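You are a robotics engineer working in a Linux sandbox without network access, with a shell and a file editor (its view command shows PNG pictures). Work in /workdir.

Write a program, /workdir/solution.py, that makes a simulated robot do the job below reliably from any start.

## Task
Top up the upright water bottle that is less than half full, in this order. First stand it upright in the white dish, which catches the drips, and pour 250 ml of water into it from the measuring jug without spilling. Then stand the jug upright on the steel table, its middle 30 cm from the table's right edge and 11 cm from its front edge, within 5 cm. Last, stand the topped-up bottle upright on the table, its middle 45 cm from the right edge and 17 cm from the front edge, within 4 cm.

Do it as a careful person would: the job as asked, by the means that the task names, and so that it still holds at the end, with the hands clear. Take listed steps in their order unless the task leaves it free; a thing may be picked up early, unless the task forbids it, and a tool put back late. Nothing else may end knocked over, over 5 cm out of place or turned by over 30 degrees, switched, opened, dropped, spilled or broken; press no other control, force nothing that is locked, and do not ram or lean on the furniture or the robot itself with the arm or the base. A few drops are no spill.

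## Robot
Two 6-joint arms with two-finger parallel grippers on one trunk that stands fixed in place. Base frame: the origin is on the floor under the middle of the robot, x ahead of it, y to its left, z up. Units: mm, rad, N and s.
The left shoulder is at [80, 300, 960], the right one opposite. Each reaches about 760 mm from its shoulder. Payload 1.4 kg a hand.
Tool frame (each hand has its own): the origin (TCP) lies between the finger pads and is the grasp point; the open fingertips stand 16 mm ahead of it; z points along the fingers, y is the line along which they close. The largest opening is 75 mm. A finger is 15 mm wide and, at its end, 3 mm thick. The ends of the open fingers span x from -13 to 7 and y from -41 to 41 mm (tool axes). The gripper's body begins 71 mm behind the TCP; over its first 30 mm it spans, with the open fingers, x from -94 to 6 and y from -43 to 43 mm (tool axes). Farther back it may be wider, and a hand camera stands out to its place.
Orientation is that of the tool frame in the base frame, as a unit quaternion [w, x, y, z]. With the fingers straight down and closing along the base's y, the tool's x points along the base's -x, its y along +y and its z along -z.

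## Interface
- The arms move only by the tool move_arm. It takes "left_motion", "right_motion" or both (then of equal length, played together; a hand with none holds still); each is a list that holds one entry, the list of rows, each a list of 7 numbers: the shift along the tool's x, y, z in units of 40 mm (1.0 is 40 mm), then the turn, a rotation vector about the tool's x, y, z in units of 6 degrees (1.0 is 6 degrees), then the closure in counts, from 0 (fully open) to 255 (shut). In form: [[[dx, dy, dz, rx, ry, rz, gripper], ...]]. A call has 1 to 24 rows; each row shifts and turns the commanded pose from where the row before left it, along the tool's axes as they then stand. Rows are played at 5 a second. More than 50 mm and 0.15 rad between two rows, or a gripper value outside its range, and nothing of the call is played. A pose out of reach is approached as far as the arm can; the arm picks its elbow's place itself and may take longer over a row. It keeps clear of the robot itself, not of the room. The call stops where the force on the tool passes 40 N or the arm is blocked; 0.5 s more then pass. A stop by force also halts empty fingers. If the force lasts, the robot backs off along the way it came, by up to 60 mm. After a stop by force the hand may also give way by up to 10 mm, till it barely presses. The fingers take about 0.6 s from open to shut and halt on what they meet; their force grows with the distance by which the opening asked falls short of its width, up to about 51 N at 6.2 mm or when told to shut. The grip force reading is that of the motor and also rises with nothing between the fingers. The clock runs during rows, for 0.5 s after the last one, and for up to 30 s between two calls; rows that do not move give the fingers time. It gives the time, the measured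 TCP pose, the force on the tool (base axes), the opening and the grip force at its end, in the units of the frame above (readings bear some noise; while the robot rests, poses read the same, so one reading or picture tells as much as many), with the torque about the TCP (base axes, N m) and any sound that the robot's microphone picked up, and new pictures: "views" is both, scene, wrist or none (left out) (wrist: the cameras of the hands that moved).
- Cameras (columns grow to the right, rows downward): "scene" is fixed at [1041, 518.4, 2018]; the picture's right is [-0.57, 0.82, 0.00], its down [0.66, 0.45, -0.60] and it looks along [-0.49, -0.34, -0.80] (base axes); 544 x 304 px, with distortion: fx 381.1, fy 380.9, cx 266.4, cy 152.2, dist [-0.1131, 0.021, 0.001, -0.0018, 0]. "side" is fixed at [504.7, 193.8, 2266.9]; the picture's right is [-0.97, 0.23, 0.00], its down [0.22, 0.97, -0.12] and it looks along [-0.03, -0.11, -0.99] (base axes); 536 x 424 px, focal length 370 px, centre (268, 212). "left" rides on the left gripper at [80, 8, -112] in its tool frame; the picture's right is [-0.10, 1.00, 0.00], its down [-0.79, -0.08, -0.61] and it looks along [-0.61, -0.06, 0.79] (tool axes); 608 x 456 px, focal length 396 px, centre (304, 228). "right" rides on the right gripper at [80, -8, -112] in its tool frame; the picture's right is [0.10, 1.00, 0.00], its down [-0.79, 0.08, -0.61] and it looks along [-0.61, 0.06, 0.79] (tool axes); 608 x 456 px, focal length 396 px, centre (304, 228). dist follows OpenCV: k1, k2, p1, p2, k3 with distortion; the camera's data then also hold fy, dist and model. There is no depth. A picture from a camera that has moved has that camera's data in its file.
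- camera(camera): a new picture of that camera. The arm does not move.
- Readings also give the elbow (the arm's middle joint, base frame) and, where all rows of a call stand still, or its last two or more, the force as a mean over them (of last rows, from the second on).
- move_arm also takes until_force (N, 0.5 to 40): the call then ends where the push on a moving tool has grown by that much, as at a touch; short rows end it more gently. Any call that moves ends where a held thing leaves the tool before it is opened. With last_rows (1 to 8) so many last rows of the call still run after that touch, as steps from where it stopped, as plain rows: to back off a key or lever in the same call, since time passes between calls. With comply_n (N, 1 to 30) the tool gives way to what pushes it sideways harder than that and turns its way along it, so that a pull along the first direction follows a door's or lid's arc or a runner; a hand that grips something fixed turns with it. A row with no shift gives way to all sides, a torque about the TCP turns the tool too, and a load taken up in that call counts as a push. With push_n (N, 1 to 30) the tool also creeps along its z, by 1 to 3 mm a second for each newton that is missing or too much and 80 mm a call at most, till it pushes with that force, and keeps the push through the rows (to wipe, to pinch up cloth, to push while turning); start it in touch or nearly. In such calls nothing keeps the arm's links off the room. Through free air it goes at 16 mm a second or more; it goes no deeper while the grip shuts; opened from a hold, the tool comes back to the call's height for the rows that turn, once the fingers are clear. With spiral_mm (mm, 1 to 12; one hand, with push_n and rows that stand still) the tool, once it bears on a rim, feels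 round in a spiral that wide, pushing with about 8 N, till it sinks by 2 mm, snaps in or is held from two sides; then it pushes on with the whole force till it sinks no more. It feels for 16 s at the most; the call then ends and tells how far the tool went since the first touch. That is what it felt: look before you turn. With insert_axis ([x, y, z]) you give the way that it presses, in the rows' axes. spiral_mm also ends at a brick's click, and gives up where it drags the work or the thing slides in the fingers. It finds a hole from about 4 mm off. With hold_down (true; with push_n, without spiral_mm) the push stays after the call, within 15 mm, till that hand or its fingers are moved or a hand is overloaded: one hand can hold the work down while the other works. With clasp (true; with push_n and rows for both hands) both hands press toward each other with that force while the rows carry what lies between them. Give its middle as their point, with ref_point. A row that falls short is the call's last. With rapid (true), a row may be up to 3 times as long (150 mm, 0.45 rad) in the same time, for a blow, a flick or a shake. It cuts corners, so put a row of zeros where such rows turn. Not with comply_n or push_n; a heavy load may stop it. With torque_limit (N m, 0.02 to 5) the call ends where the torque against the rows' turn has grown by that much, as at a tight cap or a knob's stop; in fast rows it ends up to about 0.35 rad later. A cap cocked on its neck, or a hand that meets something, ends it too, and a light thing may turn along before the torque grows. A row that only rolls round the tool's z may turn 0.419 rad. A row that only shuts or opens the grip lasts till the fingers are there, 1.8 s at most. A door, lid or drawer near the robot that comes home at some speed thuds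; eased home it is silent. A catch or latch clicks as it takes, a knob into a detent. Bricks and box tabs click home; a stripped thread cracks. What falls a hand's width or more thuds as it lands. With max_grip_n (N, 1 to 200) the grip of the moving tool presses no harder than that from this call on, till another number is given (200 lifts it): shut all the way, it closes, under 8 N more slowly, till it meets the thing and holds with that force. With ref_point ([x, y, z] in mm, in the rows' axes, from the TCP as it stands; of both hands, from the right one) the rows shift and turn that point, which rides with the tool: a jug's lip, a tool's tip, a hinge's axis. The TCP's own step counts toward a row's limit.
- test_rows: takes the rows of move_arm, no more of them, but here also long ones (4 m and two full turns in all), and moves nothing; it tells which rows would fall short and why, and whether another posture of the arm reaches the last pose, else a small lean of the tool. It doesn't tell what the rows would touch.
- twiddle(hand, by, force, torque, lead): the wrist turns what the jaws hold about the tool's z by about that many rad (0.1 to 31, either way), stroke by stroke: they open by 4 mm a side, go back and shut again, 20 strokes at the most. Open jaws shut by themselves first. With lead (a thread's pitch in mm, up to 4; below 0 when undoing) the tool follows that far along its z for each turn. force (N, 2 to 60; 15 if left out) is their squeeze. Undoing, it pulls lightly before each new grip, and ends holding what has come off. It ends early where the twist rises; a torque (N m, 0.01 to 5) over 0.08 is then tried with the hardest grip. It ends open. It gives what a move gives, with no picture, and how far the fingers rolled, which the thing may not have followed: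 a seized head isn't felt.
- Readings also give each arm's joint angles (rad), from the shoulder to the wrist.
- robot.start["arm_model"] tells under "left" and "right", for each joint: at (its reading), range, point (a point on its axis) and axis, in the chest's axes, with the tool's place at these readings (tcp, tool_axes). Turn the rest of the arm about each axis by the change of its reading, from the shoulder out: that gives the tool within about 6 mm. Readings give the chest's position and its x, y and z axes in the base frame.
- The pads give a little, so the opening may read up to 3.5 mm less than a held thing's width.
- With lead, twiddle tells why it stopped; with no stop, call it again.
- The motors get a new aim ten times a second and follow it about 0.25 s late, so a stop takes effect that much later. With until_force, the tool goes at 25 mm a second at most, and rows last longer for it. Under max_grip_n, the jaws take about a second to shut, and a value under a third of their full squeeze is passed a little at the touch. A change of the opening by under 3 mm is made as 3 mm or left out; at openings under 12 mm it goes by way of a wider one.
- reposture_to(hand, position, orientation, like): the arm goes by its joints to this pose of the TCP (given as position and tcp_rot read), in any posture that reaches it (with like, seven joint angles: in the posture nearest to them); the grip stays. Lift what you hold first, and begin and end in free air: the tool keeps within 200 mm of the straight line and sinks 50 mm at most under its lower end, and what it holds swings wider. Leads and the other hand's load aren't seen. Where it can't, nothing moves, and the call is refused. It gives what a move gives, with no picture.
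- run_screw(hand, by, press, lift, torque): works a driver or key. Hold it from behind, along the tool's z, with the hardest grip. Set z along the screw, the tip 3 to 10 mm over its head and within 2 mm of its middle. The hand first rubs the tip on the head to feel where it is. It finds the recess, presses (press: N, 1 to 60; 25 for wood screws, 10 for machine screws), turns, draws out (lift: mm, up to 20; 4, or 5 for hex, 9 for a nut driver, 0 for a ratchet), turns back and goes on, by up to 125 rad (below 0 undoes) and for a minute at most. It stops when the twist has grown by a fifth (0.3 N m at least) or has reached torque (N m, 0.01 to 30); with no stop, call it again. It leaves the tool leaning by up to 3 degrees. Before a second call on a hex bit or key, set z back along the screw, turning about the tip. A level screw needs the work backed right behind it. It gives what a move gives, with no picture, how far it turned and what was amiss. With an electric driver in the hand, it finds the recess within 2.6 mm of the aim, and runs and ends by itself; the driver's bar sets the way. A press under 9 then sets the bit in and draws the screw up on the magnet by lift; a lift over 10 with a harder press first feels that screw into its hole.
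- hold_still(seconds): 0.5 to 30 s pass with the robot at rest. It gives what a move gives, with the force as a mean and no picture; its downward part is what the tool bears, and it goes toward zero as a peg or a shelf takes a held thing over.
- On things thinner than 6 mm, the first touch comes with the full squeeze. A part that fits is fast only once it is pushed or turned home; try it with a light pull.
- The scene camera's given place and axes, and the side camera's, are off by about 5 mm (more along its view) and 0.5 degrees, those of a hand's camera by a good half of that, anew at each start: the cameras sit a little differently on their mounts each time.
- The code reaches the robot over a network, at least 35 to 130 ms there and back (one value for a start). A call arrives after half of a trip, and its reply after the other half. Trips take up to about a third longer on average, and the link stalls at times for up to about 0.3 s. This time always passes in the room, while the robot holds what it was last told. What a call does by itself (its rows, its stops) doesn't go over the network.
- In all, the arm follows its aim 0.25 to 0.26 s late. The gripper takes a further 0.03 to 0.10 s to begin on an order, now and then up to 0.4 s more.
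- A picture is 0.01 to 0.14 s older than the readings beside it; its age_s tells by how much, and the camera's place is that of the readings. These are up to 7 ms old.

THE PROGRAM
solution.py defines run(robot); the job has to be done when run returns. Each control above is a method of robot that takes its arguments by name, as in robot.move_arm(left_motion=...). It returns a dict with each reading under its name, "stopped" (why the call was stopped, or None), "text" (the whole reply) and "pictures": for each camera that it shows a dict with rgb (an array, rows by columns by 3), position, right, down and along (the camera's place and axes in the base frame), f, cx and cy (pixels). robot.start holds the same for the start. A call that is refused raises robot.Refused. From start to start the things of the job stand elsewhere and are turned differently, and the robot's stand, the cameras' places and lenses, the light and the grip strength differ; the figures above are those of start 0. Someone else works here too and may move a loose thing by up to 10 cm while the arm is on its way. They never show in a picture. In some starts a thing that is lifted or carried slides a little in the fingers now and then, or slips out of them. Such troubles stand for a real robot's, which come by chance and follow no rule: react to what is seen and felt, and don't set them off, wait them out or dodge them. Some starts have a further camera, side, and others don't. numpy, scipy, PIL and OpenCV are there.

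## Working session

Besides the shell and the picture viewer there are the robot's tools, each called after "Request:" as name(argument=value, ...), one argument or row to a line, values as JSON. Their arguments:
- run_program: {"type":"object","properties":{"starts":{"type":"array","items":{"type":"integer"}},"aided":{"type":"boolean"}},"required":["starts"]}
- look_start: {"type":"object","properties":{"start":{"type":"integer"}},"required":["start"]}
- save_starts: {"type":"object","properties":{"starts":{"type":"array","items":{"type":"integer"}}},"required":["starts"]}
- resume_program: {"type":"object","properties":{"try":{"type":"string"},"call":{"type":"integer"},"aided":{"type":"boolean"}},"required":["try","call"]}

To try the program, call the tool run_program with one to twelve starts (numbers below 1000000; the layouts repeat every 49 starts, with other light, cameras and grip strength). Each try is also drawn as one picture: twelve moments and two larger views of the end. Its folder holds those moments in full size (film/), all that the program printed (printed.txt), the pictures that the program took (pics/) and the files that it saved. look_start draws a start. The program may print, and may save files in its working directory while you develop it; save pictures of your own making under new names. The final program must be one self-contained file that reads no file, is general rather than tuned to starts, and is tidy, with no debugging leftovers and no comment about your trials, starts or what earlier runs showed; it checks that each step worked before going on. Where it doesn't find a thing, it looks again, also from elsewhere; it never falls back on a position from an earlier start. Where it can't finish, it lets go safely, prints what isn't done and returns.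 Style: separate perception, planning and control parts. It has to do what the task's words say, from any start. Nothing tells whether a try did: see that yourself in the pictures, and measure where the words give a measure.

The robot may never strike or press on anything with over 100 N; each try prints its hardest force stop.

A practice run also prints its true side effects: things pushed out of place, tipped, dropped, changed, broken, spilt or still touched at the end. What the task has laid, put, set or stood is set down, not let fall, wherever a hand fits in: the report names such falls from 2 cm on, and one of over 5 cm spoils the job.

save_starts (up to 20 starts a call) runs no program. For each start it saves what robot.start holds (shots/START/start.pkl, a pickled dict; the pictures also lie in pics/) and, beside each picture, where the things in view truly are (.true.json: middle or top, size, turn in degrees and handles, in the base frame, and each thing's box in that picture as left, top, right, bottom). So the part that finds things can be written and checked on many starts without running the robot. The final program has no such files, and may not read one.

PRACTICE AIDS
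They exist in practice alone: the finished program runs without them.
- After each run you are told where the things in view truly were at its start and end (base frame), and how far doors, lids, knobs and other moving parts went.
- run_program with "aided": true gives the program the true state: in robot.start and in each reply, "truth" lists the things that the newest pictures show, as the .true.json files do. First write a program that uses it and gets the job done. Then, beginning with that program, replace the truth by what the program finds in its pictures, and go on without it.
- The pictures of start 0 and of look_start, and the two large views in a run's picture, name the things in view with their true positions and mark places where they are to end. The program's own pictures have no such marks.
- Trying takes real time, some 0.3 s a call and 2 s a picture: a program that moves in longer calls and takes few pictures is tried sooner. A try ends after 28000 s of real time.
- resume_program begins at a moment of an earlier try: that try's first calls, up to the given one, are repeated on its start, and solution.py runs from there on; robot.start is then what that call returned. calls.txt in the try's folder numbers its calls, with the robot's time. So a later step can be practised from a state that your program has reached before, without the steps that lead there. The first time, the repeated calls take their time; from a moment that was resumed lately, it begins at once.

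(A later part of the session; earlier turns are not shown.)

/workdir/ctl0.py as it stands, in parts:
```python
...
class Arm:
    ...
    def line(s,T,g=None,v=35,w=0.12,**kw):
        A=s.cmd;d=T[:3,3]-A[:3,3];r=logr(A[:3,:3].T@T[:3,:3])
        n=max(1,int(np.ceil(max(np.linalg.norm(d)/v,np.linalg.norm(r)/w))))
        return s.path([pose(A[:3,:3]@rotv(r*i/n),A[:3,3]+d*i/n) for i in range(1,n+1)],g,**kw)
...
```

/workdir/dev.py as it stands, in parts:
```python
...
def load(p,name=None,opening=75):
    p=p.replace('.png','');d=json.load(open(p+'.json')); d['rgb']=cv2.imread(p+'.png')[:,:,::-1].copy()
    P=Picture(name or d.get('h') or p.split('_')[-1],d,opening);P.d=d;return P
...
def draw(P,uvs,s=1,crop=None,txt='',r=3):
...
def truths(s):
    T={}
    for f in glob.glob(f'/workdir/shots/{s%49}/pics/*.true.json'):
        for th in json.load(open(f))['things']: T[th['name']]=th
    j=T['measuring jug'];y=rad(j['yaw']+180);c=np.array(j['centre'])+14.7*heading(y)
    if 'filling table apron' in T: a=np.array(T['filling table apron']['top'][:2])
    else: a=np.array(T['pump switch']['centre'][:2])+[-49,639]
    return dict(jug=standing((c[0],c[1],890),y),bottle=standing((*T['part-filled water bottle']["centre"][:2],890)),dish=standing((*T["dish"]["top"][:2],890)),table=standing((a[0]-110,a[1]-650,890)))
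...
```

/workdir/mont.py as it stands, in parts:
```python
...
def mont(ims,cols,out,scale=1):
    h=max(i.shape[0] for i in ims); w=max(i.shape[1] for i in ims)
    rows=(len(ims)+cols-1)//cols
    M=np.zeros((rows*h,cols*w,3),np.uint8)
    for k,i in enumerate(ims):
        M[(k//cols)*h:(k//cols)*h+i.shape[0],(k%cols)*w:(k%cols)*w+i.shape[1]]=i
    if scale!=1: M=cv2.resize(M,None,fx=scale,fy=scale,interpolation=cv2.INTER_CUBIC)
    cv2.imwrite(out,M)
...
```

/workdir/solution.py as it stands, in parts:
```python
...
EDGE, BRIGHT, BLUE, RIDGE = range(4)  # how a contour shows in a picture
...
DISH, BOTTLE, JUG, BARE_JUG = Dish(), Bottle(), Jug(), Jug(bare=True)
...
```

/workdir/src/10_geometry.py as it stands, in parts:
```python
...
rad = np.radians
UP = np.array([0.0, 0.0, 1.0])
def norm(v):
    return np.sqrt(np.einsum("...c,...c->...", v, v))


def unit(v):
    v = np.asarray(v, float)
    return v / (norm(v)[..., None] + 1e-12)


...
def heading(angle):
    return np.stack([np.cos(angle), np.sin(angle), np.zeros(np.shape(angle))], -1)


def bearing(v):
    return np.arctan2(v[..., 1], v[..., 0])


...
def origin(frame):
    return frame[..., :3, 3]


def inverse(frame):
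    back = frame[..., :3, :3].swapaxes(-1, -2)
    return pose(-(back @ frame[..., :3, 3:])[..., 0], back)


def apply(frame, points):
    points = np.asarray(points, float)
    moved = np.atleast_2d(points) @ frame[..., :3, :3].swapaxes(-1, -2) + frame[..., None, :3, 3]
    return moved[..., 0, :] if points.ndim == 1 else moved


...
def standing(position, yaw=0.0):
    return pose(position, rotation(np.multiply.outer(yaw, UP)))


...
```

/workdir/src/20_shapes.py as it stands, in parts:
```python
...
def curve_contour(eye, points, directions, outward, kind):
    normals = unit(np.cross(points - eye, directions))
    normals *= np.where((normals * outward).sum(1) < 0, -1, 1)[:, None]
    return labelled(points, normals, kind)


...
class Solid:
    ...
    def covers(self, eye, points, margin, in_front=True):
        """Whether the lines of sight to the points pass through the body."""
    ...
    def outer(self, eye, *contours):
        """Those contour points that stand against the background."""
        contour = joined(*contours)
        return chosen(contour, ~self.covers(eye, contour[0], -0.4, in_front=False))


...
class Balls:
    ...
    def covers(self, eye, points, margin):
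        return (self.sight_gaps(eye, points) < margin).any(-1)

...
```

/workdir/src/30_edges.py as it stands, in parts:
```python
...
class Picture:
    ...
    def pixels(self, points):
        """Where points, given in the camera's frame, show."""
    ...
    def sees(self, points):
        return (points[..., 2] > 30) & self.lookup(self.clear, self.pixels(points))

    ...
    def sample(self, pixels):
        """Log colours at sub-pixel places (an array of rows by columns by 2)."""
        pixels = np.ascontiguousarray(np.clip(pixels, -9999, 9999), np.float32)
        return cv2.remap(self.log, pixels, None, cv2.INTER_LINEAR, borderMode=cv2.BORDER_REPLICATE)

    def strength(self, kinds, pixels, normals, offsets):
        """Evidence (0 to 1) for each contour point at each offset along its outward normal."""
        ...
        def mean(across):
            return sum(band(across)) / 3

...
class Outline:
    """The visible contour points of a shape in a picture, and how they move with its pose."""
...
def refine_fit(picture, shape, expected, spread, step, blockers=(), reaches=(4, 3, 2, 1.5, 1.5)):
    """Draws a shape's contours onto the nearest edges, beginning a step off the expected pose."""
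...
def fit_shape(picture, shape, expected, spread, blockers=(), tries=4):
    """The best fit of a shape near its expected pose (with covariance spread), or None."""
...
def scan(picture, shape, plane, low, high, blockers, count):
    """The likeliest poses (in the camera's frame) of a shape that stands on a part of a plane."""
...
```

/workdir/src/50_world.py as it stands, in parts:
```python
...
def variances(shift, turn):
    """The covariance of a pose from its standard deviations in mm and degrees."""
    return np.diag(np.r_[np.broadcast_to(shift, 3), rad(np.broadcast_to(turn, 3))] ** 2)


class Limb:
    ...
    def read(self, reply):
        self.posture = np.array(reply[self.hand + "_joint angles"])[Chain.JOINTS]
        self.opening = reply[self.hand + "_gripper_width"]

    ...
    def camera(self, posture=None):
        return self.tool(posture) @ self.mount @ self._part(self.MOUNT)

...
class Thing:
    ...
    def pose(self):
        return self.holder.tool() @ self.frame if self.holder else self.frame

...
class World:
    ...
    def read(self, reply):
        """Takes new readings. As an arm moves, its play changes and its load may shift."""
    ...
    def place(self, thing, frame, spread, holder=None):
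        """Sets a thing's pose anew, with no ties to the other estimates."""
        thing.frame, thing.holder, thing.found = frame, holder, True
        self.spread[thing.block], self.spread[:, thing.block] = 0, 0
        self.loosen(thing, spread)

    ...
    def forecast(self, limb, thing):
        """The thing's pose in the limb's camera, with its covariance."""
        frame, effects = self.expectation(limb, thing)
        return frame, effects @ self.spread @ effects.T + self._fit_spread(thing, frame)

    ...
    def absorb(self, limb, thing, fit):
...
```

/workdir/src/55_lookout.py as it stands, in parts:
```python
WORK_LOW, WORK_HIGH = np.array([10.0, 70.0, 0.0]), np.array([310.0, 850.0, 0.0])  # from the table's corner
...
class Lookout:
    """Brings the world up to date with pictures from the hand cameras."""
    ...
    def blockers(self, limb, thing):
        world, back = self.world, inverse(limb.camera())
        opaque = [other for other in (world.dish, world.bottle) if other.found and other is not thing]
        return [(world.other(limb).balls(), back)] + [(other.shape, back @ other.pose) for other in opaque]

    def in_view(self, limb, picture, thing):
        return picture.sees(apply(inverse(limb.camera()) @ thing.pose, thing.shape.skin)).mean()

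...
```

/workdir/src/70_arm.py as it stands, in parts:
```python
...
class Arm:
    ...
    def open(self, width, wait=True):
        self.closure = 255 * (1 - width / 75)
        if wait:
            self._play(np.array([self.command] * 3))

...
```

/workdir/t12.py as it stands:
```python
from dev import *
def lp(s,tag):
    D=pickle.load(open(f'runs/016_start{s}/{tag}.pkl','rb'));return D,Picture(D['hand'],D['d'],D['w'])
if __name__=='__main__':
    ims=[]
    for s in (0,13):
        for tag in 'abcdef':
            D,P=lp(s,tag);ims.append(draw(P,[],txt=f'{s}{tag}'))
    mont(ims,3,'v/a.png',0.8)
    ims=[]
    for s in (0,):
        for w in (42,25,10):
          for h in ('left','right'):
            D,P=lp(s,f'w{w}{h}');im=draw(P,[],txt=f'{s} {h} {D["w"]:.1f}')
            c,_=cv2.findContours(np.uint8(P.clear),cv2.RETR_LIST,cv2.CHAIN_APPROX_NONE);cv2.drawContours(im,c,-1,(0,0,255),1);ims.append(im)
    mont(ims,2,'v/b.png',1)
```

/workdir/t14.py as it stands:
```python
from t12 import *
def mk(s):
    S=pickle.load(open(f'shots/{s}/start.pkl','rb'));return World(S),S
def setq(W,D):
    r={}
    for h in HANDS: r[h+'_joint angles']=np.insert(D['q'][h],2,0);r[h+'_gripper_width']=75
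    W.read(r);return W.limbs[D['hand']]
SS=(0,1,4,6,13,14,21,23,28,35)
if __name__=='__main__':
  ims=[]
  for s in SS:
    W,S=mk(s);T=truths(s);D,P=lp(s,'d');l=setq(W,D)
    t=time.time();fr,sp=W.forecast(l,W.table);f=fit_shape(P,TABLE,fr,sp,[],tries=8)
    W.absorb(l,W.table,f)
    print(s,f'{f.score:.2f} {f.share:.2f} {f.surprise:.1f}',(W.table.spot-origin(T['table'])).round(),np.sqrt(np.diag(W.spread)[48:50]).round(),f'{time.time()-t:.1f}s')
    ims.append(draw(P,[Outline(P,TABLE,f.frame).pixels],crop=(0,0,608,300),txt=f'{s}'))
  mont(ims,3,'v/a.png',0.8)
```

```bash
cd /workdir; cat > t16.py <<'E'
# reference fits (truth-seeded) of all things in the run 016 pictures
from t14 import *
REF=[];ims=[]
for s in SS:
    W,S=mk(s);T=truths(s);LO=Lookout(None,W)
    W.place(W.table,T['table'],variances((3,3,.2),.05))
    for t in W.loose: W.place(t,T[t.name],variances((1,1,.5),(.2,.2,.5)))
    for rep in range(2):
      for tag in 'dcefba':
        D,P=lp(s,tag);l=setq(W,D);R=dict(s=s,tag=tag);uv=[]
        for th in [W.dish,W.table,W.bottle,W.jug]:
            if th is not W.table and LO.in_view(l,P,th)<.25: continue
            if th is W.table and tag=='a': continue
            fr,sp=W.forecast(l,th);f=fit_shape(P,th.shape,fr,sp,LO.blockers(l,th),tries=4)
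            if f and f.score>.15 and f.surprise<4.5:
                W.absorb(l,th,f);R[th.name]=(f.frame,f.score,f.share);uv.append(Outline(P,th.shape,f.frame).pixels)
        if rep:
            R['cam']=l.camera();R['blk']={t.name:LO.blockers(l,t) for t in W.loose};REF.append(R)
            print(s,tag,*[f'{k[0]} {R[k][1]:.2f}/{R[k][2]:.1f}' for k in ('table','dish','bottle','jug') if k in R],sep='  ')
            if tag=='b' or s in(4,23,28) and tag in 'ce': ims.append(draw(P,uv,txt=f'{s}{tag}',crop=(0,0,608,330),r=2))
for R in REF: del R['blk']
pickle.dump(REF,open('ref16.pkl','wb'))
mont(ims,3,'v/a.png',0.85)
E
timeout 550 python3 t16.py
```

```text
0  d  t 0.45/0.4
0  c  t 0.38/0.4  d 0.50/1.0  b 0.42/0.6  j 0.39/0.8
0  e  t 0.61/0.2  d 0.62/0.9  b 0.39/1.0
0  f  t 0.36/0.5  d 0.67/0.6  j 0.36/1.0
0  b  t 0.75/0.1  b 0.44/0.4  j 0.39/0.9
0  a  j 0.27/0.6
1  d  t 0.49/0.3
1  c  t 0.36/0.6  d 0.47/1.0  b 0.33/1.0  j 0.27/0.8
1  e  t 0.38/0.4  d 0.55/1.0  b 0.43/0.9  j 0.35/0.5
1  f  t 0.43/0.7  d 0.34/0.5  j 0.33/0.7
1  b  t 0.56/0.5  d 0.58/1.0  b 0.25/0.2  j 0.29/1.0
1  a
4  d  t 0.47/0.5  j 0.32/0.5
4  c  t 0.31/0.4  d 0.77/0.4  b 0.34/0.8  j 0.21/1.0
4  e  t 0.51/0.3  d 0.53/0.5  b 0.42/1.0
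4  f  t 0.41/0.5  d 0.75/0.4  b 0.27/0.4  j 0.23/1.0
4  b  t 0.77/0.1  b 0.25/0.5  j 0.31/1.0
4  a  j 0.53/0.2
6  d  t 0.42/0.3
6  c  t 0.38/0.6  d 0.57/1.0  b 0.41/0.6  j 0.24/0.4
6  e  t 0.64/0.1  d 0.58/1.0  b 0.33/1.0  j 0.37/0.6
6  f  t 0.37/0.5  d 0.61/0.9  j 0.27/1.0
6  b  t 0.56/0.5  d 0.57/0.7  b 0.23/0.4  j 0.29/1.0
6  a  j 0.20/0.6
13  d  t 0.43/0.5
13  c  t 0.37/0.5  d 0.60/1.0  b 0.38/0.9  j 0.34/0.7
13  e  t 0.68/0.2  d 0.63/0.7  b 0.46/1.0  j 0.32/0.4
13  f  t 0.25/0.3  d 0.59/1.0  b 0.44/0.6  j 0.33/1.0
13  b  t 0.81/0.1  d 0.69/0.9  b 0.36/0.5  j 0.36/1.0
13  a  j 0.23/0.8
14  d  t 0.46/0.4
14  c  t 0.35/0.6  d 0.53/1.0  b 0.39/0.7  j 0.39/0.5
14  e  t 0.52/0.2  d 0.53/1.0  b 0.36/1.0  j 0.35/0.4
14  f  t 0.39/0.5  d 0.69/0.6  j 0.35/1.0
14  b  t 0.60/0.3  d 0.62/1.0  b 0.23/0.6  j 0.28/1.0
14  a  j 0.21/0.8
21  d  t 0.41/0.5  j 0.44/0.6
21  c  t 0.28/0.4  d 0.56/1.0  b 0.33/1.0  j 0.30/1.0
21  e  t 0.64/0.2  d 0.51/1.0  b 0.40/0.8
21  f  t 0.26/0.6  d 0.57/1.0  b 0.23/0.5  j 0.44/1.0
21  b  t 0.70/0.1  d 0.68/0.6  b 0.37/0.4  j 0.30/1.0
21  a
23  d  t 0.49/0.3
23  c  t 0.36/0.5  d 0.64/0.6  b 0.44/0.8  j 0.43/0.9
23  e  t 0.36/0.2  b 0.35/1.0  j 0.46/0.9
23  f  t 0.44/0.4  j 0.44/0.9
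23  b  t 0.75/0.4  b 0.28/0.5  j 0.27/0.7
23  a
28  d  t 0.49/0.4
28  c  t 0.36/0.6  d 0.60/1.0  b 0.40/0.8  j 0.38/0.7
28  e  t 0.50/0.4  d 0.60/1.0  b 0.45/1.0  j 0.41/0.5
28  f  t 0.32/0.8  d 0.61/1.0  b 0.44/0.5  j 0.30/1.0
28  b  t 0.46/0.7  d 0.40/1.0  b 0.19/1.0  j 0.21/0.9
28  a  d 0.50/0.7  b 0.15/0.6  j 0.17/0.6
35  d  t 0.47/0.4
35  c  t 0.30/0.6  d 0.53/1.0  b 0.39/0.7  j 0.25/0.6
35  e  t 0.72/0.1  d 0.58/1.0  b 0.38/1.0  j 0.37/0.6
35  f  t 0.41/0.5  d 0.68/0.4  j 0.29/0.9
35  b  t 0.55/0.4  d 0.59/1.0  b 0.22/0.5  j 0.27/0.9
35  a  j 0.22/1.0
```

View /workdir/v/a.png

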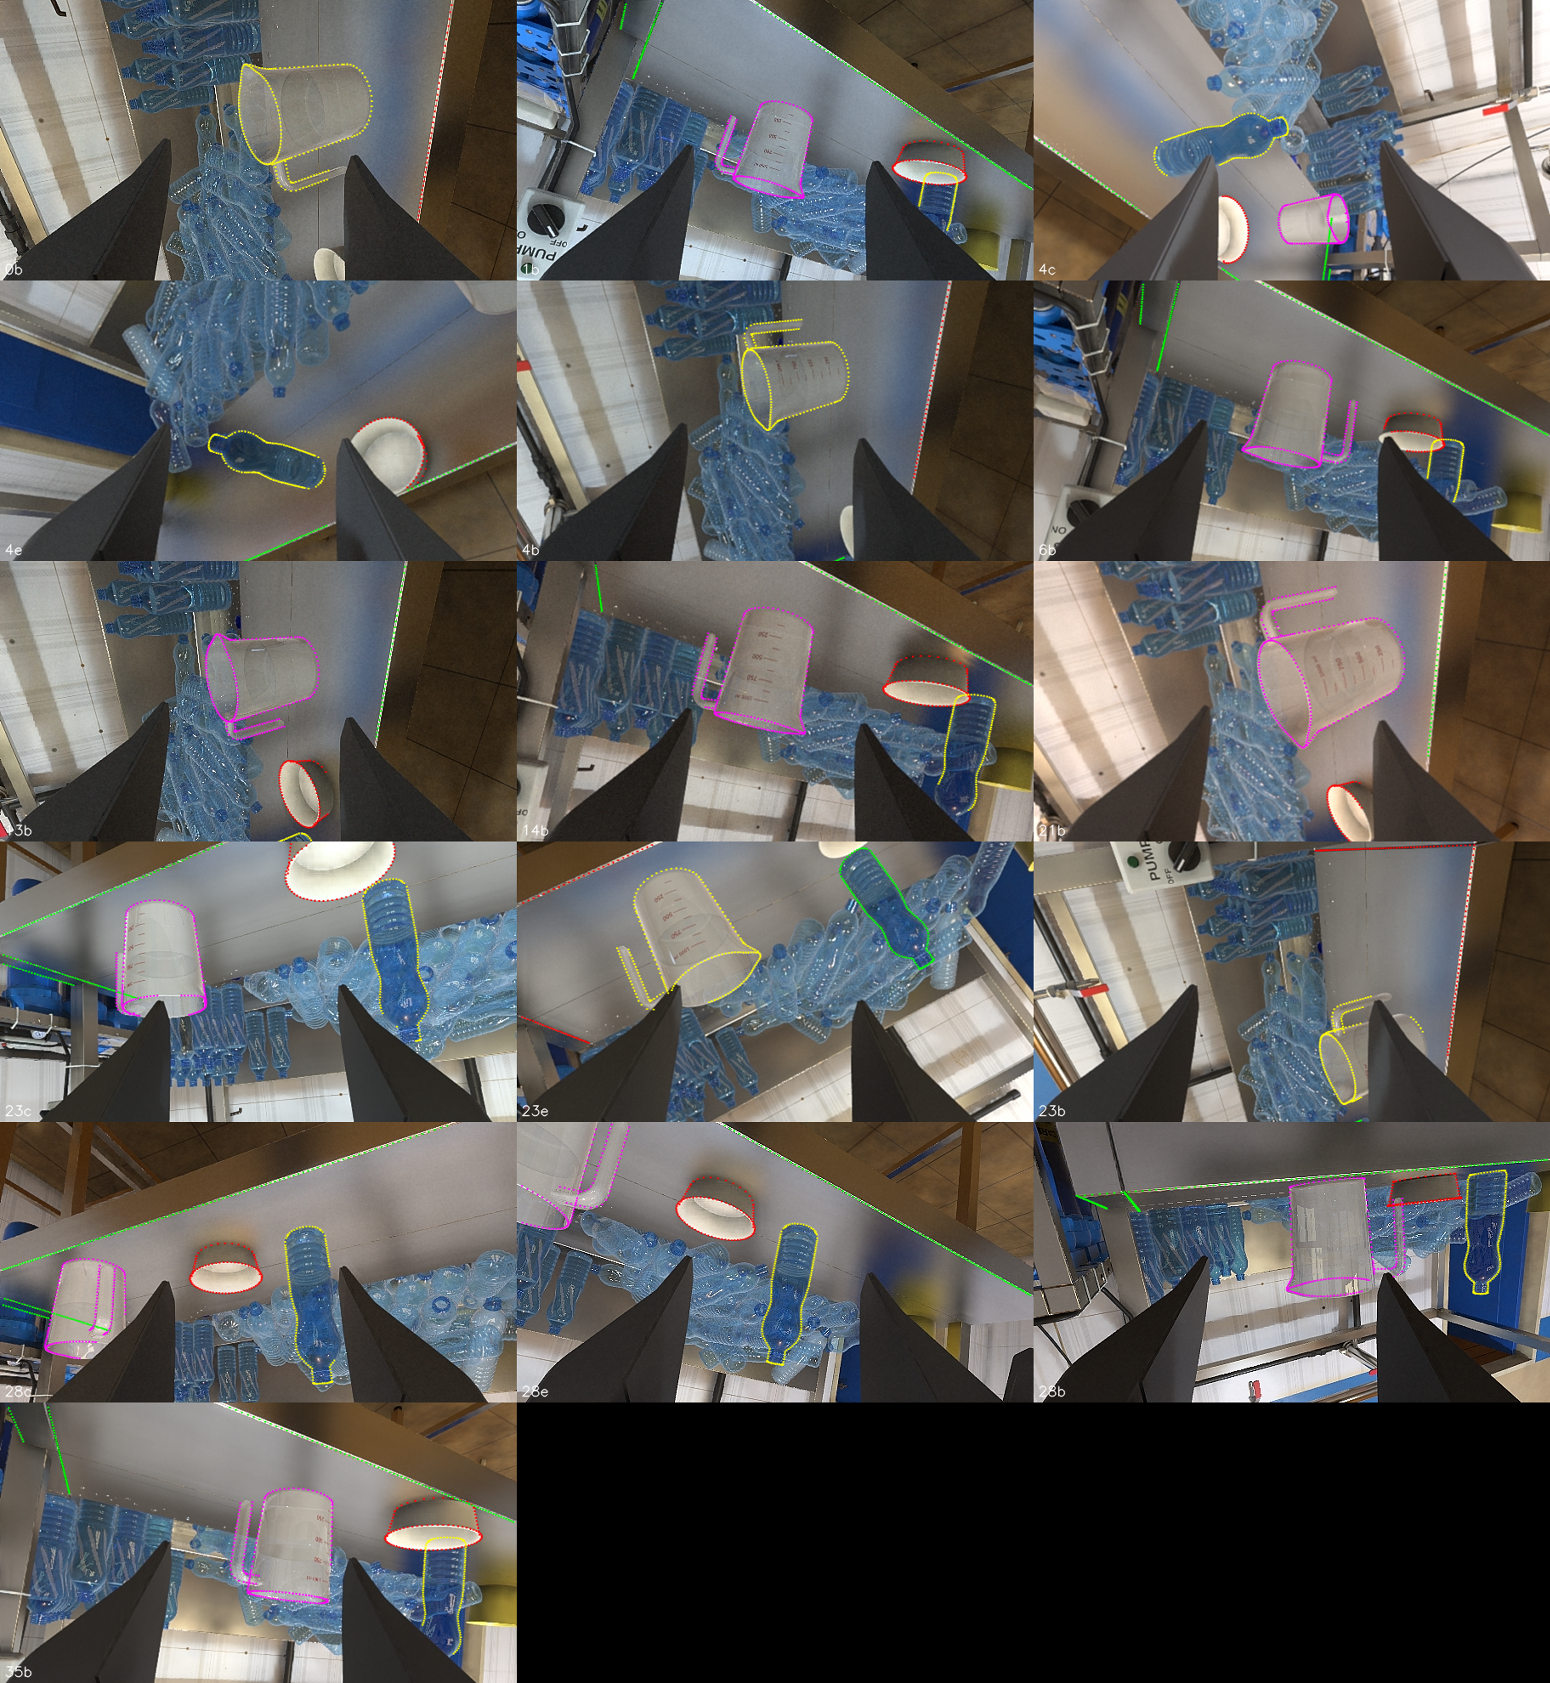

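```bash
cd /workdir; cat > t17.py <<'E'
from t14 import *
REF=pickle.load(open('ref16.pkl','rb'))
def parts(eye):
    "bar centre line, half widths"
    pts,dirs=JUG.bar
    across=unit(np.cross(pts-eye,dirs));axes=np.array([5.6,11.3,5.6]);reach=axes**2*across/norm(axes*across)[:,None]
    return pts,reach
def curves(P,F,yaws):
    out=[]
    for y in yaws:
        G=F@standing((0,0,0),y);eye=origin(inverse(G))
        pts,reach=parts(eye);keep=~JUG.covers(eye,pts,3)&P.sees(apply(G,pts))
        c=P.pixels(apply(G,pts));r=P.pixels(apply(G,pts+reach))-c;n=unit(r)
        S=lambda o:P.sample((c+o)[:,None])[:,0]
        inner=[S(r*k-n*1.0*np.sign(k)) for k in (-1,0,1)];outer=[S(k*(r+2.5*n)) for k in(-1,1)]
        mid=sum(inner)/3
        d=[(mid-o)[:,0] for o in outer]
        band=np.clip(np.minimum(*d)/0.10,-1,1)
        band2=np.clip(d[0]/.1,-1,1)/2+np.clip(d[1]/.1,-1,1)/2
        ev=[P.strength(np.full(len(c),EDGE),c+k*r,k*n,np.array([-1,0,1.])).max(1)-P.strength(np.full(len(c),EDGE),c+k*(r+5*n),k*n,np.array([-1,0,1.])).max(1) for k in(-1,1)]
        # spout
        v=[]
        for sh in (JUG,BARE_JUG):
            p,dd=sh.rim;m=np.abs(bearing(p))<0.36;ct=curve_contour(eye,p[m],dd[m],p[m]*(1,1,0),RIDGE)
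            px=P.pixels(apply(G,ct[0]));nn=unit((ct[1]@G[:3,:3].T)[:,:2]);e=P.strength(ct[2],px,nn,np.array([-1,0,1.])).max(1)
            v.append(e.mean()*P.sees(apply(G,ct[0])).mean())
        out.append([(band*keep).mean(),(band2*keep).mean(),((ev[0]+ev[1])/2*keep).mean(),v[0]-v[1],keep.mean()])
    return np.array(out)
yaws=rad(np.arange(-180,180,3));D_=[]
for R in REF:
    if 'jug' not in R or R['jug'][2]<.7: continue
    D,P=lp(R['s'],R['tag']);F=R['jug'][0]
    f=refine_fit(P,BARE_JUG,F,variances(3,(1.5,1.5,.1)),np.zeros(6))
    D_.append((f"{R['s']}{R['tag']}",curves(P,f.frame,yaws),np.degrees(np.arctan2(origin(inverse(F))[2]-70,norm(origin(inverse(F))[:2]))),norm(origin(F))))
pickle.dump(D_,open('yawc.pkl','wb'))
E
timeout 550 python3 t17.py; cat > t18.py <<'E'
import pickle,numpy as np
D=pickle.load(open('yawc.pkl','rb'));y=np.arange(-180,180,3);near=np.abs(y)<=9;far=np.abs(y)>24
for n,c,el,d in D:
    o=f'{n:4s} el{el:3.0f} d{d:4.0f} vis{c[60,4]:.1f}'
    for v in (c[:,0],c[:,1],c[:,2],c[:,3],c[:,0]*.5+c[:,2]+c[:,3]*.7,c[:,1]*.5+c[:,2]+c[:,3]*.7): o+=f' | {v[near].max():5.2f} {v[far].max():5.2f}'+('*' if v[near].max()<v[far].max() else ' ')
    print(o)
E
python3 t18.py
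```

```text
0c   el 20 d 697 vis1.0 | -0.02  0.00* |  0.39  0.28  |  0.27  0.27  |  0.03  0.00  |  0.15  0.03  |  0.45  0.20 
0f   el 19 d 612 vis1.0 |  0.05  0.00  |  0.47  0.25  |  0.31  0.27  |  0.08 -0.02  |  0.19 -0.01  |  0.48  0.08 
0b   el 33 d 520 vis0.7 |  0.74  0.01  |  0.74  0.22  |  0.35  0.13  |  0.08 -0.03  |  0.76 -0.07  |  0.77  0.01 
1c   el 20 d 720 vis0.0 |  0.00  0.06* |  0.00  0.27* |  0.00  0.21* | -0.02  0.00* | -0.01 -0.05  | -0.01  0.06*
1f   el 24 d 690 vis0.0 |  0.00  0.01* |  0.00  0.29* |  0.00  0.16* |  0.40  0.00  |  0.28  0.01  |  0.28  0.17 
1b   el 17 d 647 vis1.0 |  0.88  0.33  |  0.92  0.40  |  0.41  0.35  |  0.06  0.27* |  0.88  0.37  |  0.90  0.41 
4c   el 27 d 893 vis0.0 |  0.00  0.00* |  0.01  0.20* |  0.00  0.13* | -0.13  0.14* | -0.09  0.05* | -0.09  0.11*
4f   el 16 d 689 vis0.0 |  0.00  0.32* |  0.00  0.52* |  0.00  0.30* | -0.05  0.15* | -0.03  0.05* | -0.03  0.22*
4b   el 27 d 622 vis0.9 |  0.56  0.15  |  0.73  0.39  |  0.39  0.20  |  0.52  0.26  |  0.99  0.19  |  1.08  0.25 
6f   el 18 d 666 vis1.0 |  0.13  0.11  |  0.52  0.23  |  0.43  0.22  |  0.06  0.04  |  0.27  0.03  |  0.59  0.15 
6b   el 19 d 593 vis1.0 |  0.96  0.12  |  0.96  0.37  |  0.47  0.23  |  0.07  0.18* |  0.96  0.00  |  0.96  0.25 
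13c  el 17 d 738 vis0.9 |  0.82  0.33  |  0.83  0.55  |  0.30  0.27  |  0.04  0.13* |  0.70  0.01  |  0.70  0.28 
13f  el 20 d 784 vis1.0 |  0.95  0.11  |  0.97  0.43  |  0.37  0.27  |  0.03 -0.02  |  0.84 -0.02  |  0.85  0.12 
13b  el 28 d 584 vis0.9 |  0.84  0.01  |  0.86  0.27  |  0.33  0.17  |  0.12 -0.18  |  0.84 -0.15  |  0.85  0.01 
13a  el  2 d 533 vis0.8 |  0.68  0.16  |  0.75  0.51  |  0.21  0.18  |  0.00  0.08* |  0.55  0.09  |  0.59  0.27 
14f  el 19 d 641 vis0.0 |  0.00  0.00  |  0.00  0.33* |  0.00  0.24* |  0.01 -0.02  |  0.01 -0.03  |  0.01  0.16*
14b  el 15 d 515 vis0.9 |  0.66  0.20  |  0.79  0.44  |  0.24  0.21  |  0.12  0.17* |  0.55  0.26  |  0.63  0.41 
14a  el  3 d 543 vis0.4 |  0.44  0.35  |  0.44  0.39  |  0.24  0.15  |  0.25  0.22  |  0.59  0.27  |  0.59  0.35 
21c  el 16 d 708 vis0.0 |  0.00  0.01* |  0.00  0.17* |  0.00  0.23* | -0.02  0.03* | -0.01  0.02* | -0.01  0.19*
21f  el 25 d 694 vis0.0 |  0.00  0.02* |  0.00  0.22* |  0.00  0.32* |  0.14 -0.12  |  0.10 -0.15  |  0.10  0.04 
21b  el 33 d 478 vis1.0 |  0.93  0.20  |  0.94  0.38  |  0.38  0.14  |  0.65  0.06  |  1.26 -0.01  |  1.27  0.05 
23c  el 24 d 576 vis0.1 |  0.00  0.01* |  0.28  0.24  |  0.19  0.16  |  0.55  0.03  |  0.39  0.02  |  0.47  0.18 
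23e  el 34 d 535 vis0.9 |  0.56  0.19  |  0.74  0.37  |  0.36  0.18  |  0.65  0.08  |  1.09  0.03  |  1.19  0.11 
23f  el 24 d 530 vis0.8 |  0.41  0.00  |  0.50  0.24  |  0.33  0.18  |  0.46 -0.09  |  0.52 -0.09  |  0.66  0.09 
28c  el 19 d 679 vis1.0 |  0.33  0.00  |  0.65  0.19  |  0.33  0.24  |  0.01  0.02* |  0.33  0.01  |  0.50  0.22 
28f  el 17 d 788 vis1.0 |  0.22  0.00  |  0.54  0.24  |  0.27  0.20  |  0.04  0.10* |  0.26  0.07  |  0.50  0.16 
28b  el -4 d 496 vis0.8 |  0.54  0.14  |  0.64  0.34  |  0.30  0.17  |  0.00  0.25* |  0.53  0.17  |  0.58  0.32 
35f  el 20 d 552 vis0.9 |  0.83  0.23  |  0.86  0.47  |  0.41  0.16  |  0.22  0.11  |  0.90  0.25  |  0.95  0.37 
35b  el 14 d 529 vis1.0 |  0.72  0.18  |  0.86  0.53  |  0.41  0.20  |  0.25  0.18  |  0.88  0.08  |  0.95  0.29 
35a  el -4 d 633 vis1.0 |  0.09  0.00  |  0.41  0.25  |  0.16  0.20* |  0.02  0.25* | -0.03  0.06* |  0.17  0.19*
```

```bash
cd /workdir; cat > t19.py <<'E'
from t14 import *
A={k:np.array([origin(truths(s)[k])-origin(truths(s)['table']) for s in range(39)]) for k in('dish','bottle','jug')}
for k in A: print(k,A[k].min(0),A[k].max(0))
REF=pickle.load(open('ref16.pkl','rb'))
for R in REF:
    if R['tag'] in 'ad':continue
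    s=R['s'];W,S=mk(s);T=truths(s);LO=Lookout(None,W)
    D,P=lp(s,'d');l=setq(W,D);fr,sp=W.forecast(l,W.table);W.absorb(l,W.table,fit_shape(P,TABLE,fr,sp,[],tries=8))
    D,P=lp(s,R['tag']);l=setq(W,D);fr,sp=W.forecast(l,W.table);f=fit_shape(P,TABLE,fr,sp,[],tries=3)
    if f and f.score>.2:W.absorb(l,W.table,f)
    out=f"{s}{R['tag']}"
    for th,shape in((W.bottle,BOTTLE),(W.jug,BARE_JUG)):
        plane=inverse(l.camera())@pose(UP*890);out+=f' || {th.name[0]} '+(f'{R[th.name][1]:.2f}/{R[th.name][2]:.1f}:' if th.name in R else '        :')
        for frame in scan(P,shape,plane,W.table.spot+WORK_LOW,W.table.spot+WORK_HIGH,[],4):
            spread=variances(3,(1.5,1.5,.1));spread[:3,:3]+=np.outer(*[origin(inverse(frame))*0.02]*2)
            f=fit_shape(P,shape,frame,spread,[],tries=2)
            if not f: continue
            ok=th.name in R and norm(origin(f.frame)-origin(R[th.name][0]))<25
            pts=apply(f.frame,np.outer(np.linspace(15,shape.samples[-1,1]*.85,12),UP));m=P.sees(pts);c=P.sample(P.pixels(pts)[:,None])[:,0][m]
            bl=c[:,2]-c[:,0]
            if f.score>.17 and len(bl): out+=f" {'T' if ok else 'f'}{f.score:.2f}/{f.share:.1f}[{bl.min():.1f},{bl.max():.1f}]"
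    print(out)
E
timeout 550 python3 t19.py
```

```text
dish [ 49. 476.   0.] [163. 637.   0.]
bottle [ 92. 635.   0.] [216. 670.   0.]
jug [ 56.95 237.47   0.  ] [222.53 380.69   0.  ]
0c || b 0.42/0.6: T0.42/0.6[0.3,0.8] T0.41/0.6[0.3,0.8] || j 0.39/0.8: T0.47/0.7[-0.2,-0.1] f0.30/0.6[-0.2,-0.1]
0e || b 0.39/1.0: T0.37/1.0[0.4,1.0] f0.29/1.0[0.2,1.0] || j         :
0f || b         : || j 0.36/1.0: T0.41/1.0[-0.1,-0.1] f0.19/1.0[-0.2,-0.1]
0b || b 0.44/0.4: f0.32/0.4[0.4,0.8] || j 0.39/0.9: T0.41/1.0[-0.1,-0.1] f0.19/0.7[-0.0,0.6]
1c || b 0.33/1.0: T0.34/1.0[0.4,1.2] || j 0.27/0.8: T0.36/0.8[0.0,0.0] T0.26/0.8[0.0,0.0]
1e || b 0.43/0.9: T0.40/1.0[0.4,1.2] f0.24/1.0[0.3,1.2] f0.25/1.0[0.3,1.2] || j 0.35/0.5: T0.33/0.7[0.1,0.1]
1f || b         : || j 0.33/0.7: T0.38/0.8[0.0,0.0] T0.31/0.8[0.0,0.0]
1b || b 0.25/0.2: || j 0.29/1.0: T0.29/1.0[0.0,0.1] T0.27/1.0[0.0,0.1] f0.18/0.5[-0.6,-0.2]
4c || b 0.34/0.8: T0.31/0.8[0.4,0.7] f0.23/0.6[-0.3,-0.0] || j 0.21/1.0: T0.20/1.0[-0.1,-0.1]
4e || b 0.42/1.0: T0.43/1.0[0.4,0.5] f0.23/1.0[0.4,0.6] || j         :
4f || b 0.27/0.4: || j 0.23/1.0: T0.26/1.0[-0.1,-0.1] T0.25/1.0[-0.1,-0.1]
4b || b 0.25/0.5: f0.24/0.6[0.5,0.8] f0.34/0.5[0.5,0.9] f0.18/0.5[0.5,0.9] f0.19/0.5[0.4,0.6] || j 0.31/1.0: T0.30/1.0[-0.1,-0.0] T0.27/1.0[-0.1,-0.0]
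6c || b 0.41/0.6: T0.42/0.6[0.3,1.0] || j 0.24/0.4:
6e || b 0.33/1.0: T0.33/1.0[0.4,1.0] f0.20/1.0[0.2,1.0] || j 0.37/0.6:
6f || b         : || j 0.27/1.0: T0.29/1.0[-0.1,-0.0] f0.19/1.0[-0.2,1.0]
6b || b 0.23/0.4: f0.18/0.7[-0.1,0.5] || j 0.29/1.0: T0.29/1.0[-0.1,-0.1]
13c || b 0.38/0.9: T0.37/0.9[0.2,1.0] || j 0.34/0.7: f0.20/1.0[-0.3,1.2] T0.33/0.7[-0.1,-0.1] f0.18/1.0[-0.3,1.2] f0.19/0.7[-0.3,1.1]
13e || b 0.46/1.0: T0.46/1.0[0.1,1.1] T0.41/1.0[0.1,1.1] f0.27/1.0[0.2,1.1] || j 0.32/0.4:
13f || b 0.44/0.6: f0.17/1.0[-0.3,-0.1] || j 0.33/1.0:
13b || b 0.36/0.5: T0.38/0.5[0.4,0.6] f0.37/0.4[0.4,0.5] || j 0.36/1.0: T0.42/1.0[-0.1,-0.0] f0.19/1.0[-0.1,0.4]
14c || b 0.39/0.7: T0.39/0.7[0.5,1.1] T0.38/0.7[0.5,1.1] || j 0.39/0.5: T0.43/0.5[-0.0,-0.0] f0.21/1.0[-0.2,1.3] f0.18/1.0[-0.2,1.3]
14e || b 0.36/1.0: T0.36/1.0[0.1,1.0] f0.20/1.0[-0.1,0.9] || j 0.35/0.4:
14f || b         : f0.20/0.8[-0.1,0.6] f0.19/0.8[-0.1,0.6] || j 0.35/1.0: T0.38/1.0[-0.0,-0.0] T0.27/1.0[-0.0,-0.0] f0.17/1.0[-0.2,1.1]
14b || b 0.23/0.6: f0.23/0.7[0.4,0.9] T0.23/0.7[0.5,1.0] || j 0.28/1.0: f0.23/0.6[-0.2,0.5] f0.23/0.4[-0.2,0.5] T0.27/1.0[-0.2,-0.1] f0.18/0.5[0.1,0.5]
21c || b 0.33/1.0: T0.33/1.0[0.2,0.9] T0.23/1.0[0.1,1.0] f0.22/0.5[0.2,0.9] || j 0.30/1.0: T0.31/1.0[-0.1,-0.1] f0.18/1.0[-0.1,-0.1]
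21e || b 0.40/0.8: T0.40/0.8[0.2,0.8] f0.17/0.8[0.1,0.9] f0.17/0.7[0.0,0.9] f0.21/0.8[0.0,1.0] || j         :
21f || b 0.23/0.5: f0.24/0.5[0.0,0.9] || j 0.44/1.0: T0.42/1.0[-0.1,-0.1] T0.41/1.0[-0.1,-0.1]
21b || b 0.37/0.4: f0.38/0.4[0.3,0.6] f0.21/0.5[0.2,0.6] f0.21/0.3[0.3,0.7] || j 0.30/1.0: T0.34/1.0[-0.3,-0.2] f0.19/1.0[-0.3,0.2]
23c || b 0.44/0.8: T0.43/0.8[0.2,1.0] f0.21/0.8[0.5,1.0] T0.43/0.8[0.2,1.0] f0.21/0.7[-0.2,1.0] || j 0.43/0.9: T0.37/0.8[-0.0,-0.0] f0.23/0.6[-0.2,1.1] T0.38/0.8[-0.0,-0.0]
23e || b 0.35/1.0: T0.33/1.0[0.2,1.0] f0.20/1.0[0.1,0.9] || j 0.46/0.9: T0.44/0.9[-0.2,-0.1] f0.19/0.7[-0.2,-0.0]
23f || b         : || j 0.44/0.9: T0.45/0.9[-0.0,-0.0] f0.20/1.0[-0.2,1.1] f0.32/0.8[-0.0,0.0] f0.18/1.0[-0.2,1.3]
23b || b 0.28/0.5: f0.19/0.5[0.5,0.8] f0.18/0.6[0.5,0.8] f0.17/0.6[0.3,0.8] f0.22/0.6[0.4,0.8] || j 0.27/0.7: f0.17/1.0[-0.1,0.5] f0.33/0.4[0.1,0.3]
28c || b 0.40/0.8: T0.41/0.8[0.2,1.1] T0.41/0.8[0.1,1.1] f0.19/0.8[0.1,1.1] || j 0.38/0.7: T0.43/0.7[-0.1,-0.1] f0.28/0.6[-0.1,-0.1]
28e || b 0.45/1.0: T0.45/1.0[0.3,1.1] f0.24/1.0[0.1,1.0] T0.44/1.0[0.2,1.1] f0.18/1.0[0.4,1.0] || j 0.41/0.5: T0.56/0.4[-0.0,-0.0]
28f || b 0.44/0.5: T0.45/0.5[0.2,0.5] f0.17/1.0[-0.2,0.5] f0.18/1.0[-0.2,0.5] || j 0.30/1.0: T0.32/1.0[-0.1,-0.1] f0.23/1.0[-0.3,1.0] T0.27/1.0[-0.1,-0.1]
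28b || b 0.19/1.0: f0.24/1.0[0.5,1.1] f0.28/1.0[0.5,1.1] f0.24/0.8[0.0,0.6] f0.21/1.0[0.5,1.1] || j 0.21/0.9: f0.20/1.0[-0.2,0.5] T0.21/0.9[-0.1,-0.0]
35c || b 0.39/0.7: T0.39/0.8[0.3,1.0] f0.28/0.4[-0.1,0.1] || j 0.25/0.6: f0.22/1.0[-0.2,1.3] T0.25/0.6[-0.1,-0.0]
35e || b 0.38/1.0: T0.38/1.0[0.3,1.0] T0.33/1.0[0.4,1.0] f0.20/1.0[0.2,1.1] || j 0.37/0.6: T0.36/0.8[-0.2,-0.1]
35f || b         : || j 0.29/0.9: T0.29/0.8[-0.1,-0.0]
35b || b 0.22/0.5: f0.17/0.7[0.6,1.1] || j 0.27/0.9: f0.23/1.0[0.3,0.8] T0.29/0.9[-0.1,-0.0] f0.29/0.5[0.0,0.5] f0.22/0.8[-0.1,0.8]
```

```bash
cd /workdir; cat > t20.py <<'E'
from t14 import *
REF=pickle.load(open('ref16.pkl','rb'))
def strip(P,F,txt=''):
    eye=origin(inverse(F));a=bearing(eye);side=heading(a+np.pi/2)
    z,u=np.meshgrid(np.arange(245,-15,-.6),np.arange(-42,42,.6),indexing='ij')
    px=P.pixels(apply(F,(u[...,None]*side+z[...,None]*UP).reshape(-1,3))).reshape(*z.shape,2).astype(np.float32)
    im=cv2.remap(P.rgb[:,:,::-1].copy(),px,None,cv2.INTER_CUBIC)
    im=np.clip(im*(150/np.percentile(im,85)),0,255).astype(np.uint8)
    for h in(0,50,100,150,200): cv2.line(im,(0,int((245-h)/.6)),(8,int((245-h)/.6)),(0,0,255))
    cv2.putText(im,txt+f' e{np.degrees(np.arctan2(eye[2]-75,norm(eye[:2]))):.0f} d{norm(eye[:2]):.0f}',(2,12),0,.4,(0,255,255),1);return im
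if __name__=='__main__':
  ims=[]
  for R in REF:
    if 'bottle' in R and R['bottle'][2]>.55:
        D,P=lp(R['s'],R['tag']);ims.append(strip(P,R['bottle'][0],f"{R['s']}{R['tag']}"))
  mont(ims[:24],12,'v/a.png',1)
E
timeout 550 python3 t20.py; ls runs/015_start14/pics | head -100 | tr '\n' ' '; ls runs/015_start14 runs/006_start14
```

```text
035_left.json 035_left.png 036_left.json 036_left.png 047_left.json 047_left.png 050_left.json 050_left.png 053_left.json 053_left.png 057_left.json 057_left.png 060_left.json 060_left.png 063_left.json 063_left.png 067_left.json 067_left.png 070_left.json 070_left.png 073_left.json 073_left.png 077_left.json 077_left.png 080_left.json 080_left.png runs/006_start14:
calls.txt
film
film.png
log.json
pics
printed.txt
solution.py
state.pkl

runs/015_start14:
calls.txt
film
film.png
log.json
pics
printed.txt
solution.py
```

View /workdir/v/a.png

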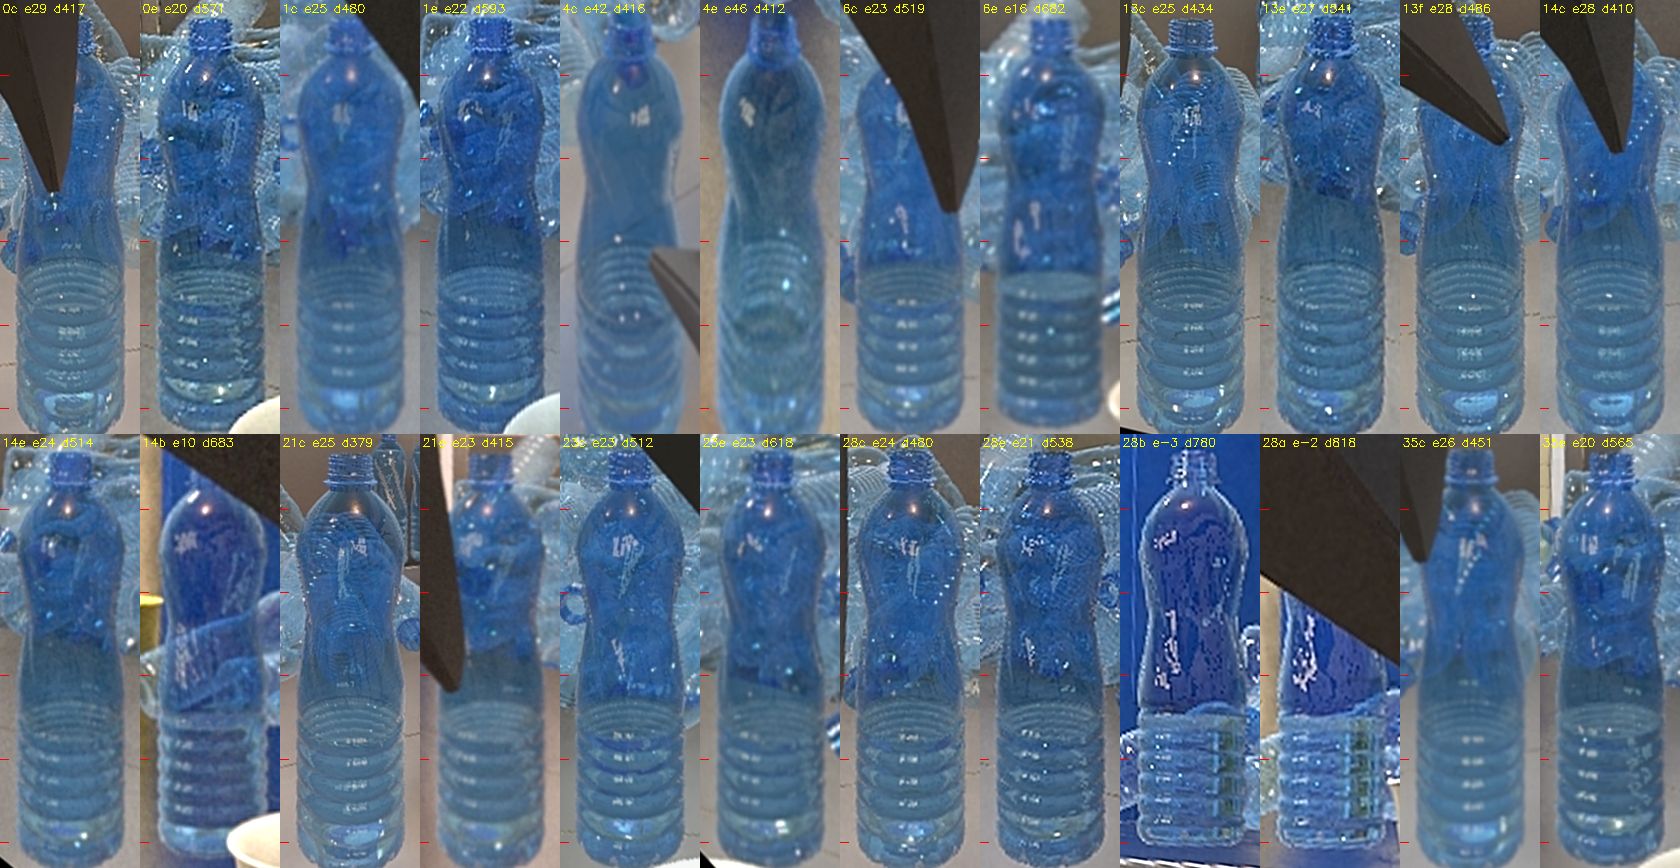

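```bash
cd /workdir; cat > t21.py <<'E'
from t20 import *
fs=sorted(glob.glob('runs/015_start14/pics/*_left.png'));ims=[];full=[]
log=json.load(open('runs/015_start14/log.json'));print(type(log),len(log));print(str(log[-1])[:1500])
print(open('runs/015_start14/printed.txt').read()[-3500:])
for f in fs: P=load(f,'left');full.append(draw(P,[],txt=f[-12:-9]))
mont([full[0],full[2],full[7],full[-1]],2,'v/a.png',1)
E
timeout 550 python3 t21.py
```

```text
<class 'list'> 29
{'h': 'right', 'qc': [0.4355414908193793, 0.2504288798586116, 1.1866015476526404, -0.08130946081429574, 1.908489686492644, -0.8959945137906093], 'q': [0.431, 0.281, 1.232, 0.068, 1.906, -0.883], 'qg': [0.4319566225851468, 0.282240807116802, 1.2380786646100297, 0.07458640183904959, 1.9037406763646738, -0.883641774920187], 'T': [[0.06940508498643061, -0.0671171810783947, 0.995328196215759, 599.7], [-0.771687589121257, 0.628683595288998, 0.0962039594337038, -146.8], [-0.632203447455207, -0.7747594601026757, -0.008159657294393607, 1257.4], [0.0, 0.0, 0.0, 1.0]], 'F': [-10.3, -4.5, -14.1], 'M': [-0.07, -0.08, -0.03], 'W': 6.5, 'clock': 73.3, 'truth': [{'name': 'part-filled water bottle', 'centre': [561.0, -17.0, 1011.0], 'size': [65.0, 62.0, 234.0], 'yaw': 163.0, 'tilt': 0, 'foot_top_z': [894.0, 1128.0]}, {'name': 'dish', 'top': [559.0, -16.0, 894.0], 'size': [74.0, 74.0], 'yaw': -151.0}, {'name': 'measuring jug', 'centre': [595.0, -119.0, 1180.0], 'size': [173.0, 120.0, 145.0], 'yaw': -74.0, 'tilt': 56, 'foot_top_z': [1066.0, 1293.0], 'handles': [[606.0, -156.0, 1250.0]]}, {'name': 'filling table apron', 'top': [585.0, 120.0, 890.0], 'size': [1100.0, 200.0], 'yaw': -90.0}, {'name': 'white plastic dish', 'centre': [559.0, -16.0, 910.0], 'size': [122.0, 119.0, 41.0], 'yaw': -151.0, 'tilt': 0, 'foot_top_z': [890.0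, 931.0]}, {'name': 'pump switch', 'centre': [634.0, -519.0, 1179.0], 'handles': [[627.0, -520.0, 1178.0]], 'moves': 'turns', 'axis': [1.0, 0.0, 0.0], 'pivot': [645.0, -520
look l 49.0 goal [ 443.   34. 1090.] err [ 4.3 -3.1 -0.8] [ 0.5  0.  -0.2] q [ 0.47 -0.07  2.13 -0.13  1.45  1.77] bias [ 0.1  0.3 -0.3 -0.6  0.2  0.1] F [ 3.1 -2.3  1.7] w 74.4
35 r 55.6 goal [ 609. -174. 1201.] err [ 1.   0.5 -1.8] [-0.3  0.2 -0.1] q [ 0.33  0.25  1.38  0.04  1.78 -0.53] bias [ 0.3 -1.1  0.2 -1.8  0.3  0.2] F [ 7.5  1.4 -3.4] w 9.6
{'centre': [598.0, -122.0, 1133.0], 'yaw': -71.0, 'tilt': 36, 'handles': [[617.0, -180.0, 1186.0]], 'foot_top_z': [1022.0, 1243.0]}
dict_keys(['stopped', 'text', 'taken', 'truth', 'pictures']) taken
37 57.4 [ 0.09 -0.91 -4.08] 38 [561.0, -16.0, 1011.0] [ 4.1  0.2 -6.7] []
39 59.1 [-0.92  0.28  0.58] 40 [561.0, -17.0, 1011.0] [ -1.5  -1.  -11.1] []
41 60.9 [-2.79  0.13  1.67] 42 [561.0, -17.0, 1011.0] [ -2.4  -0.7 -10.9] []
43 62.7 [-2.16 -1.46  2.63] 44 [561.0, -17.0, 1011.0] [-2.8 -1.8 -9.3] []
45 64.4 [-1.5   0.29  5.73] 46 [561.0, -17.0, 1011.0] [ -5.1  -2.7 -10.4] []
47 66.2 [-0.99  0.47  1.  ] 48 [561.0, -17.0, 1011.0] [ -5.1  -1.5 -10.2] []
49 68.0 [0.22 1.14 2.12] 50 [561.0, -17.0, 1011.0] [ -9.6  -4.5 -15.3] []
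51 69.8 [0.3  0.55 1.81] 52 [561.0, -17.0, 1011.0] [-10.3  -5.4 -14.9] []
53 71.5 [0.91 0.35 4.35] 54 [561.0, -17.0, 1011.0] [ -9.5  -4.  -12.9] []
55 73.3 [1.73 0.45 5.08] 56 [561.0, -17.0, 1011.0] [-10.3  -4.5 -14.1] []
watchdog
```

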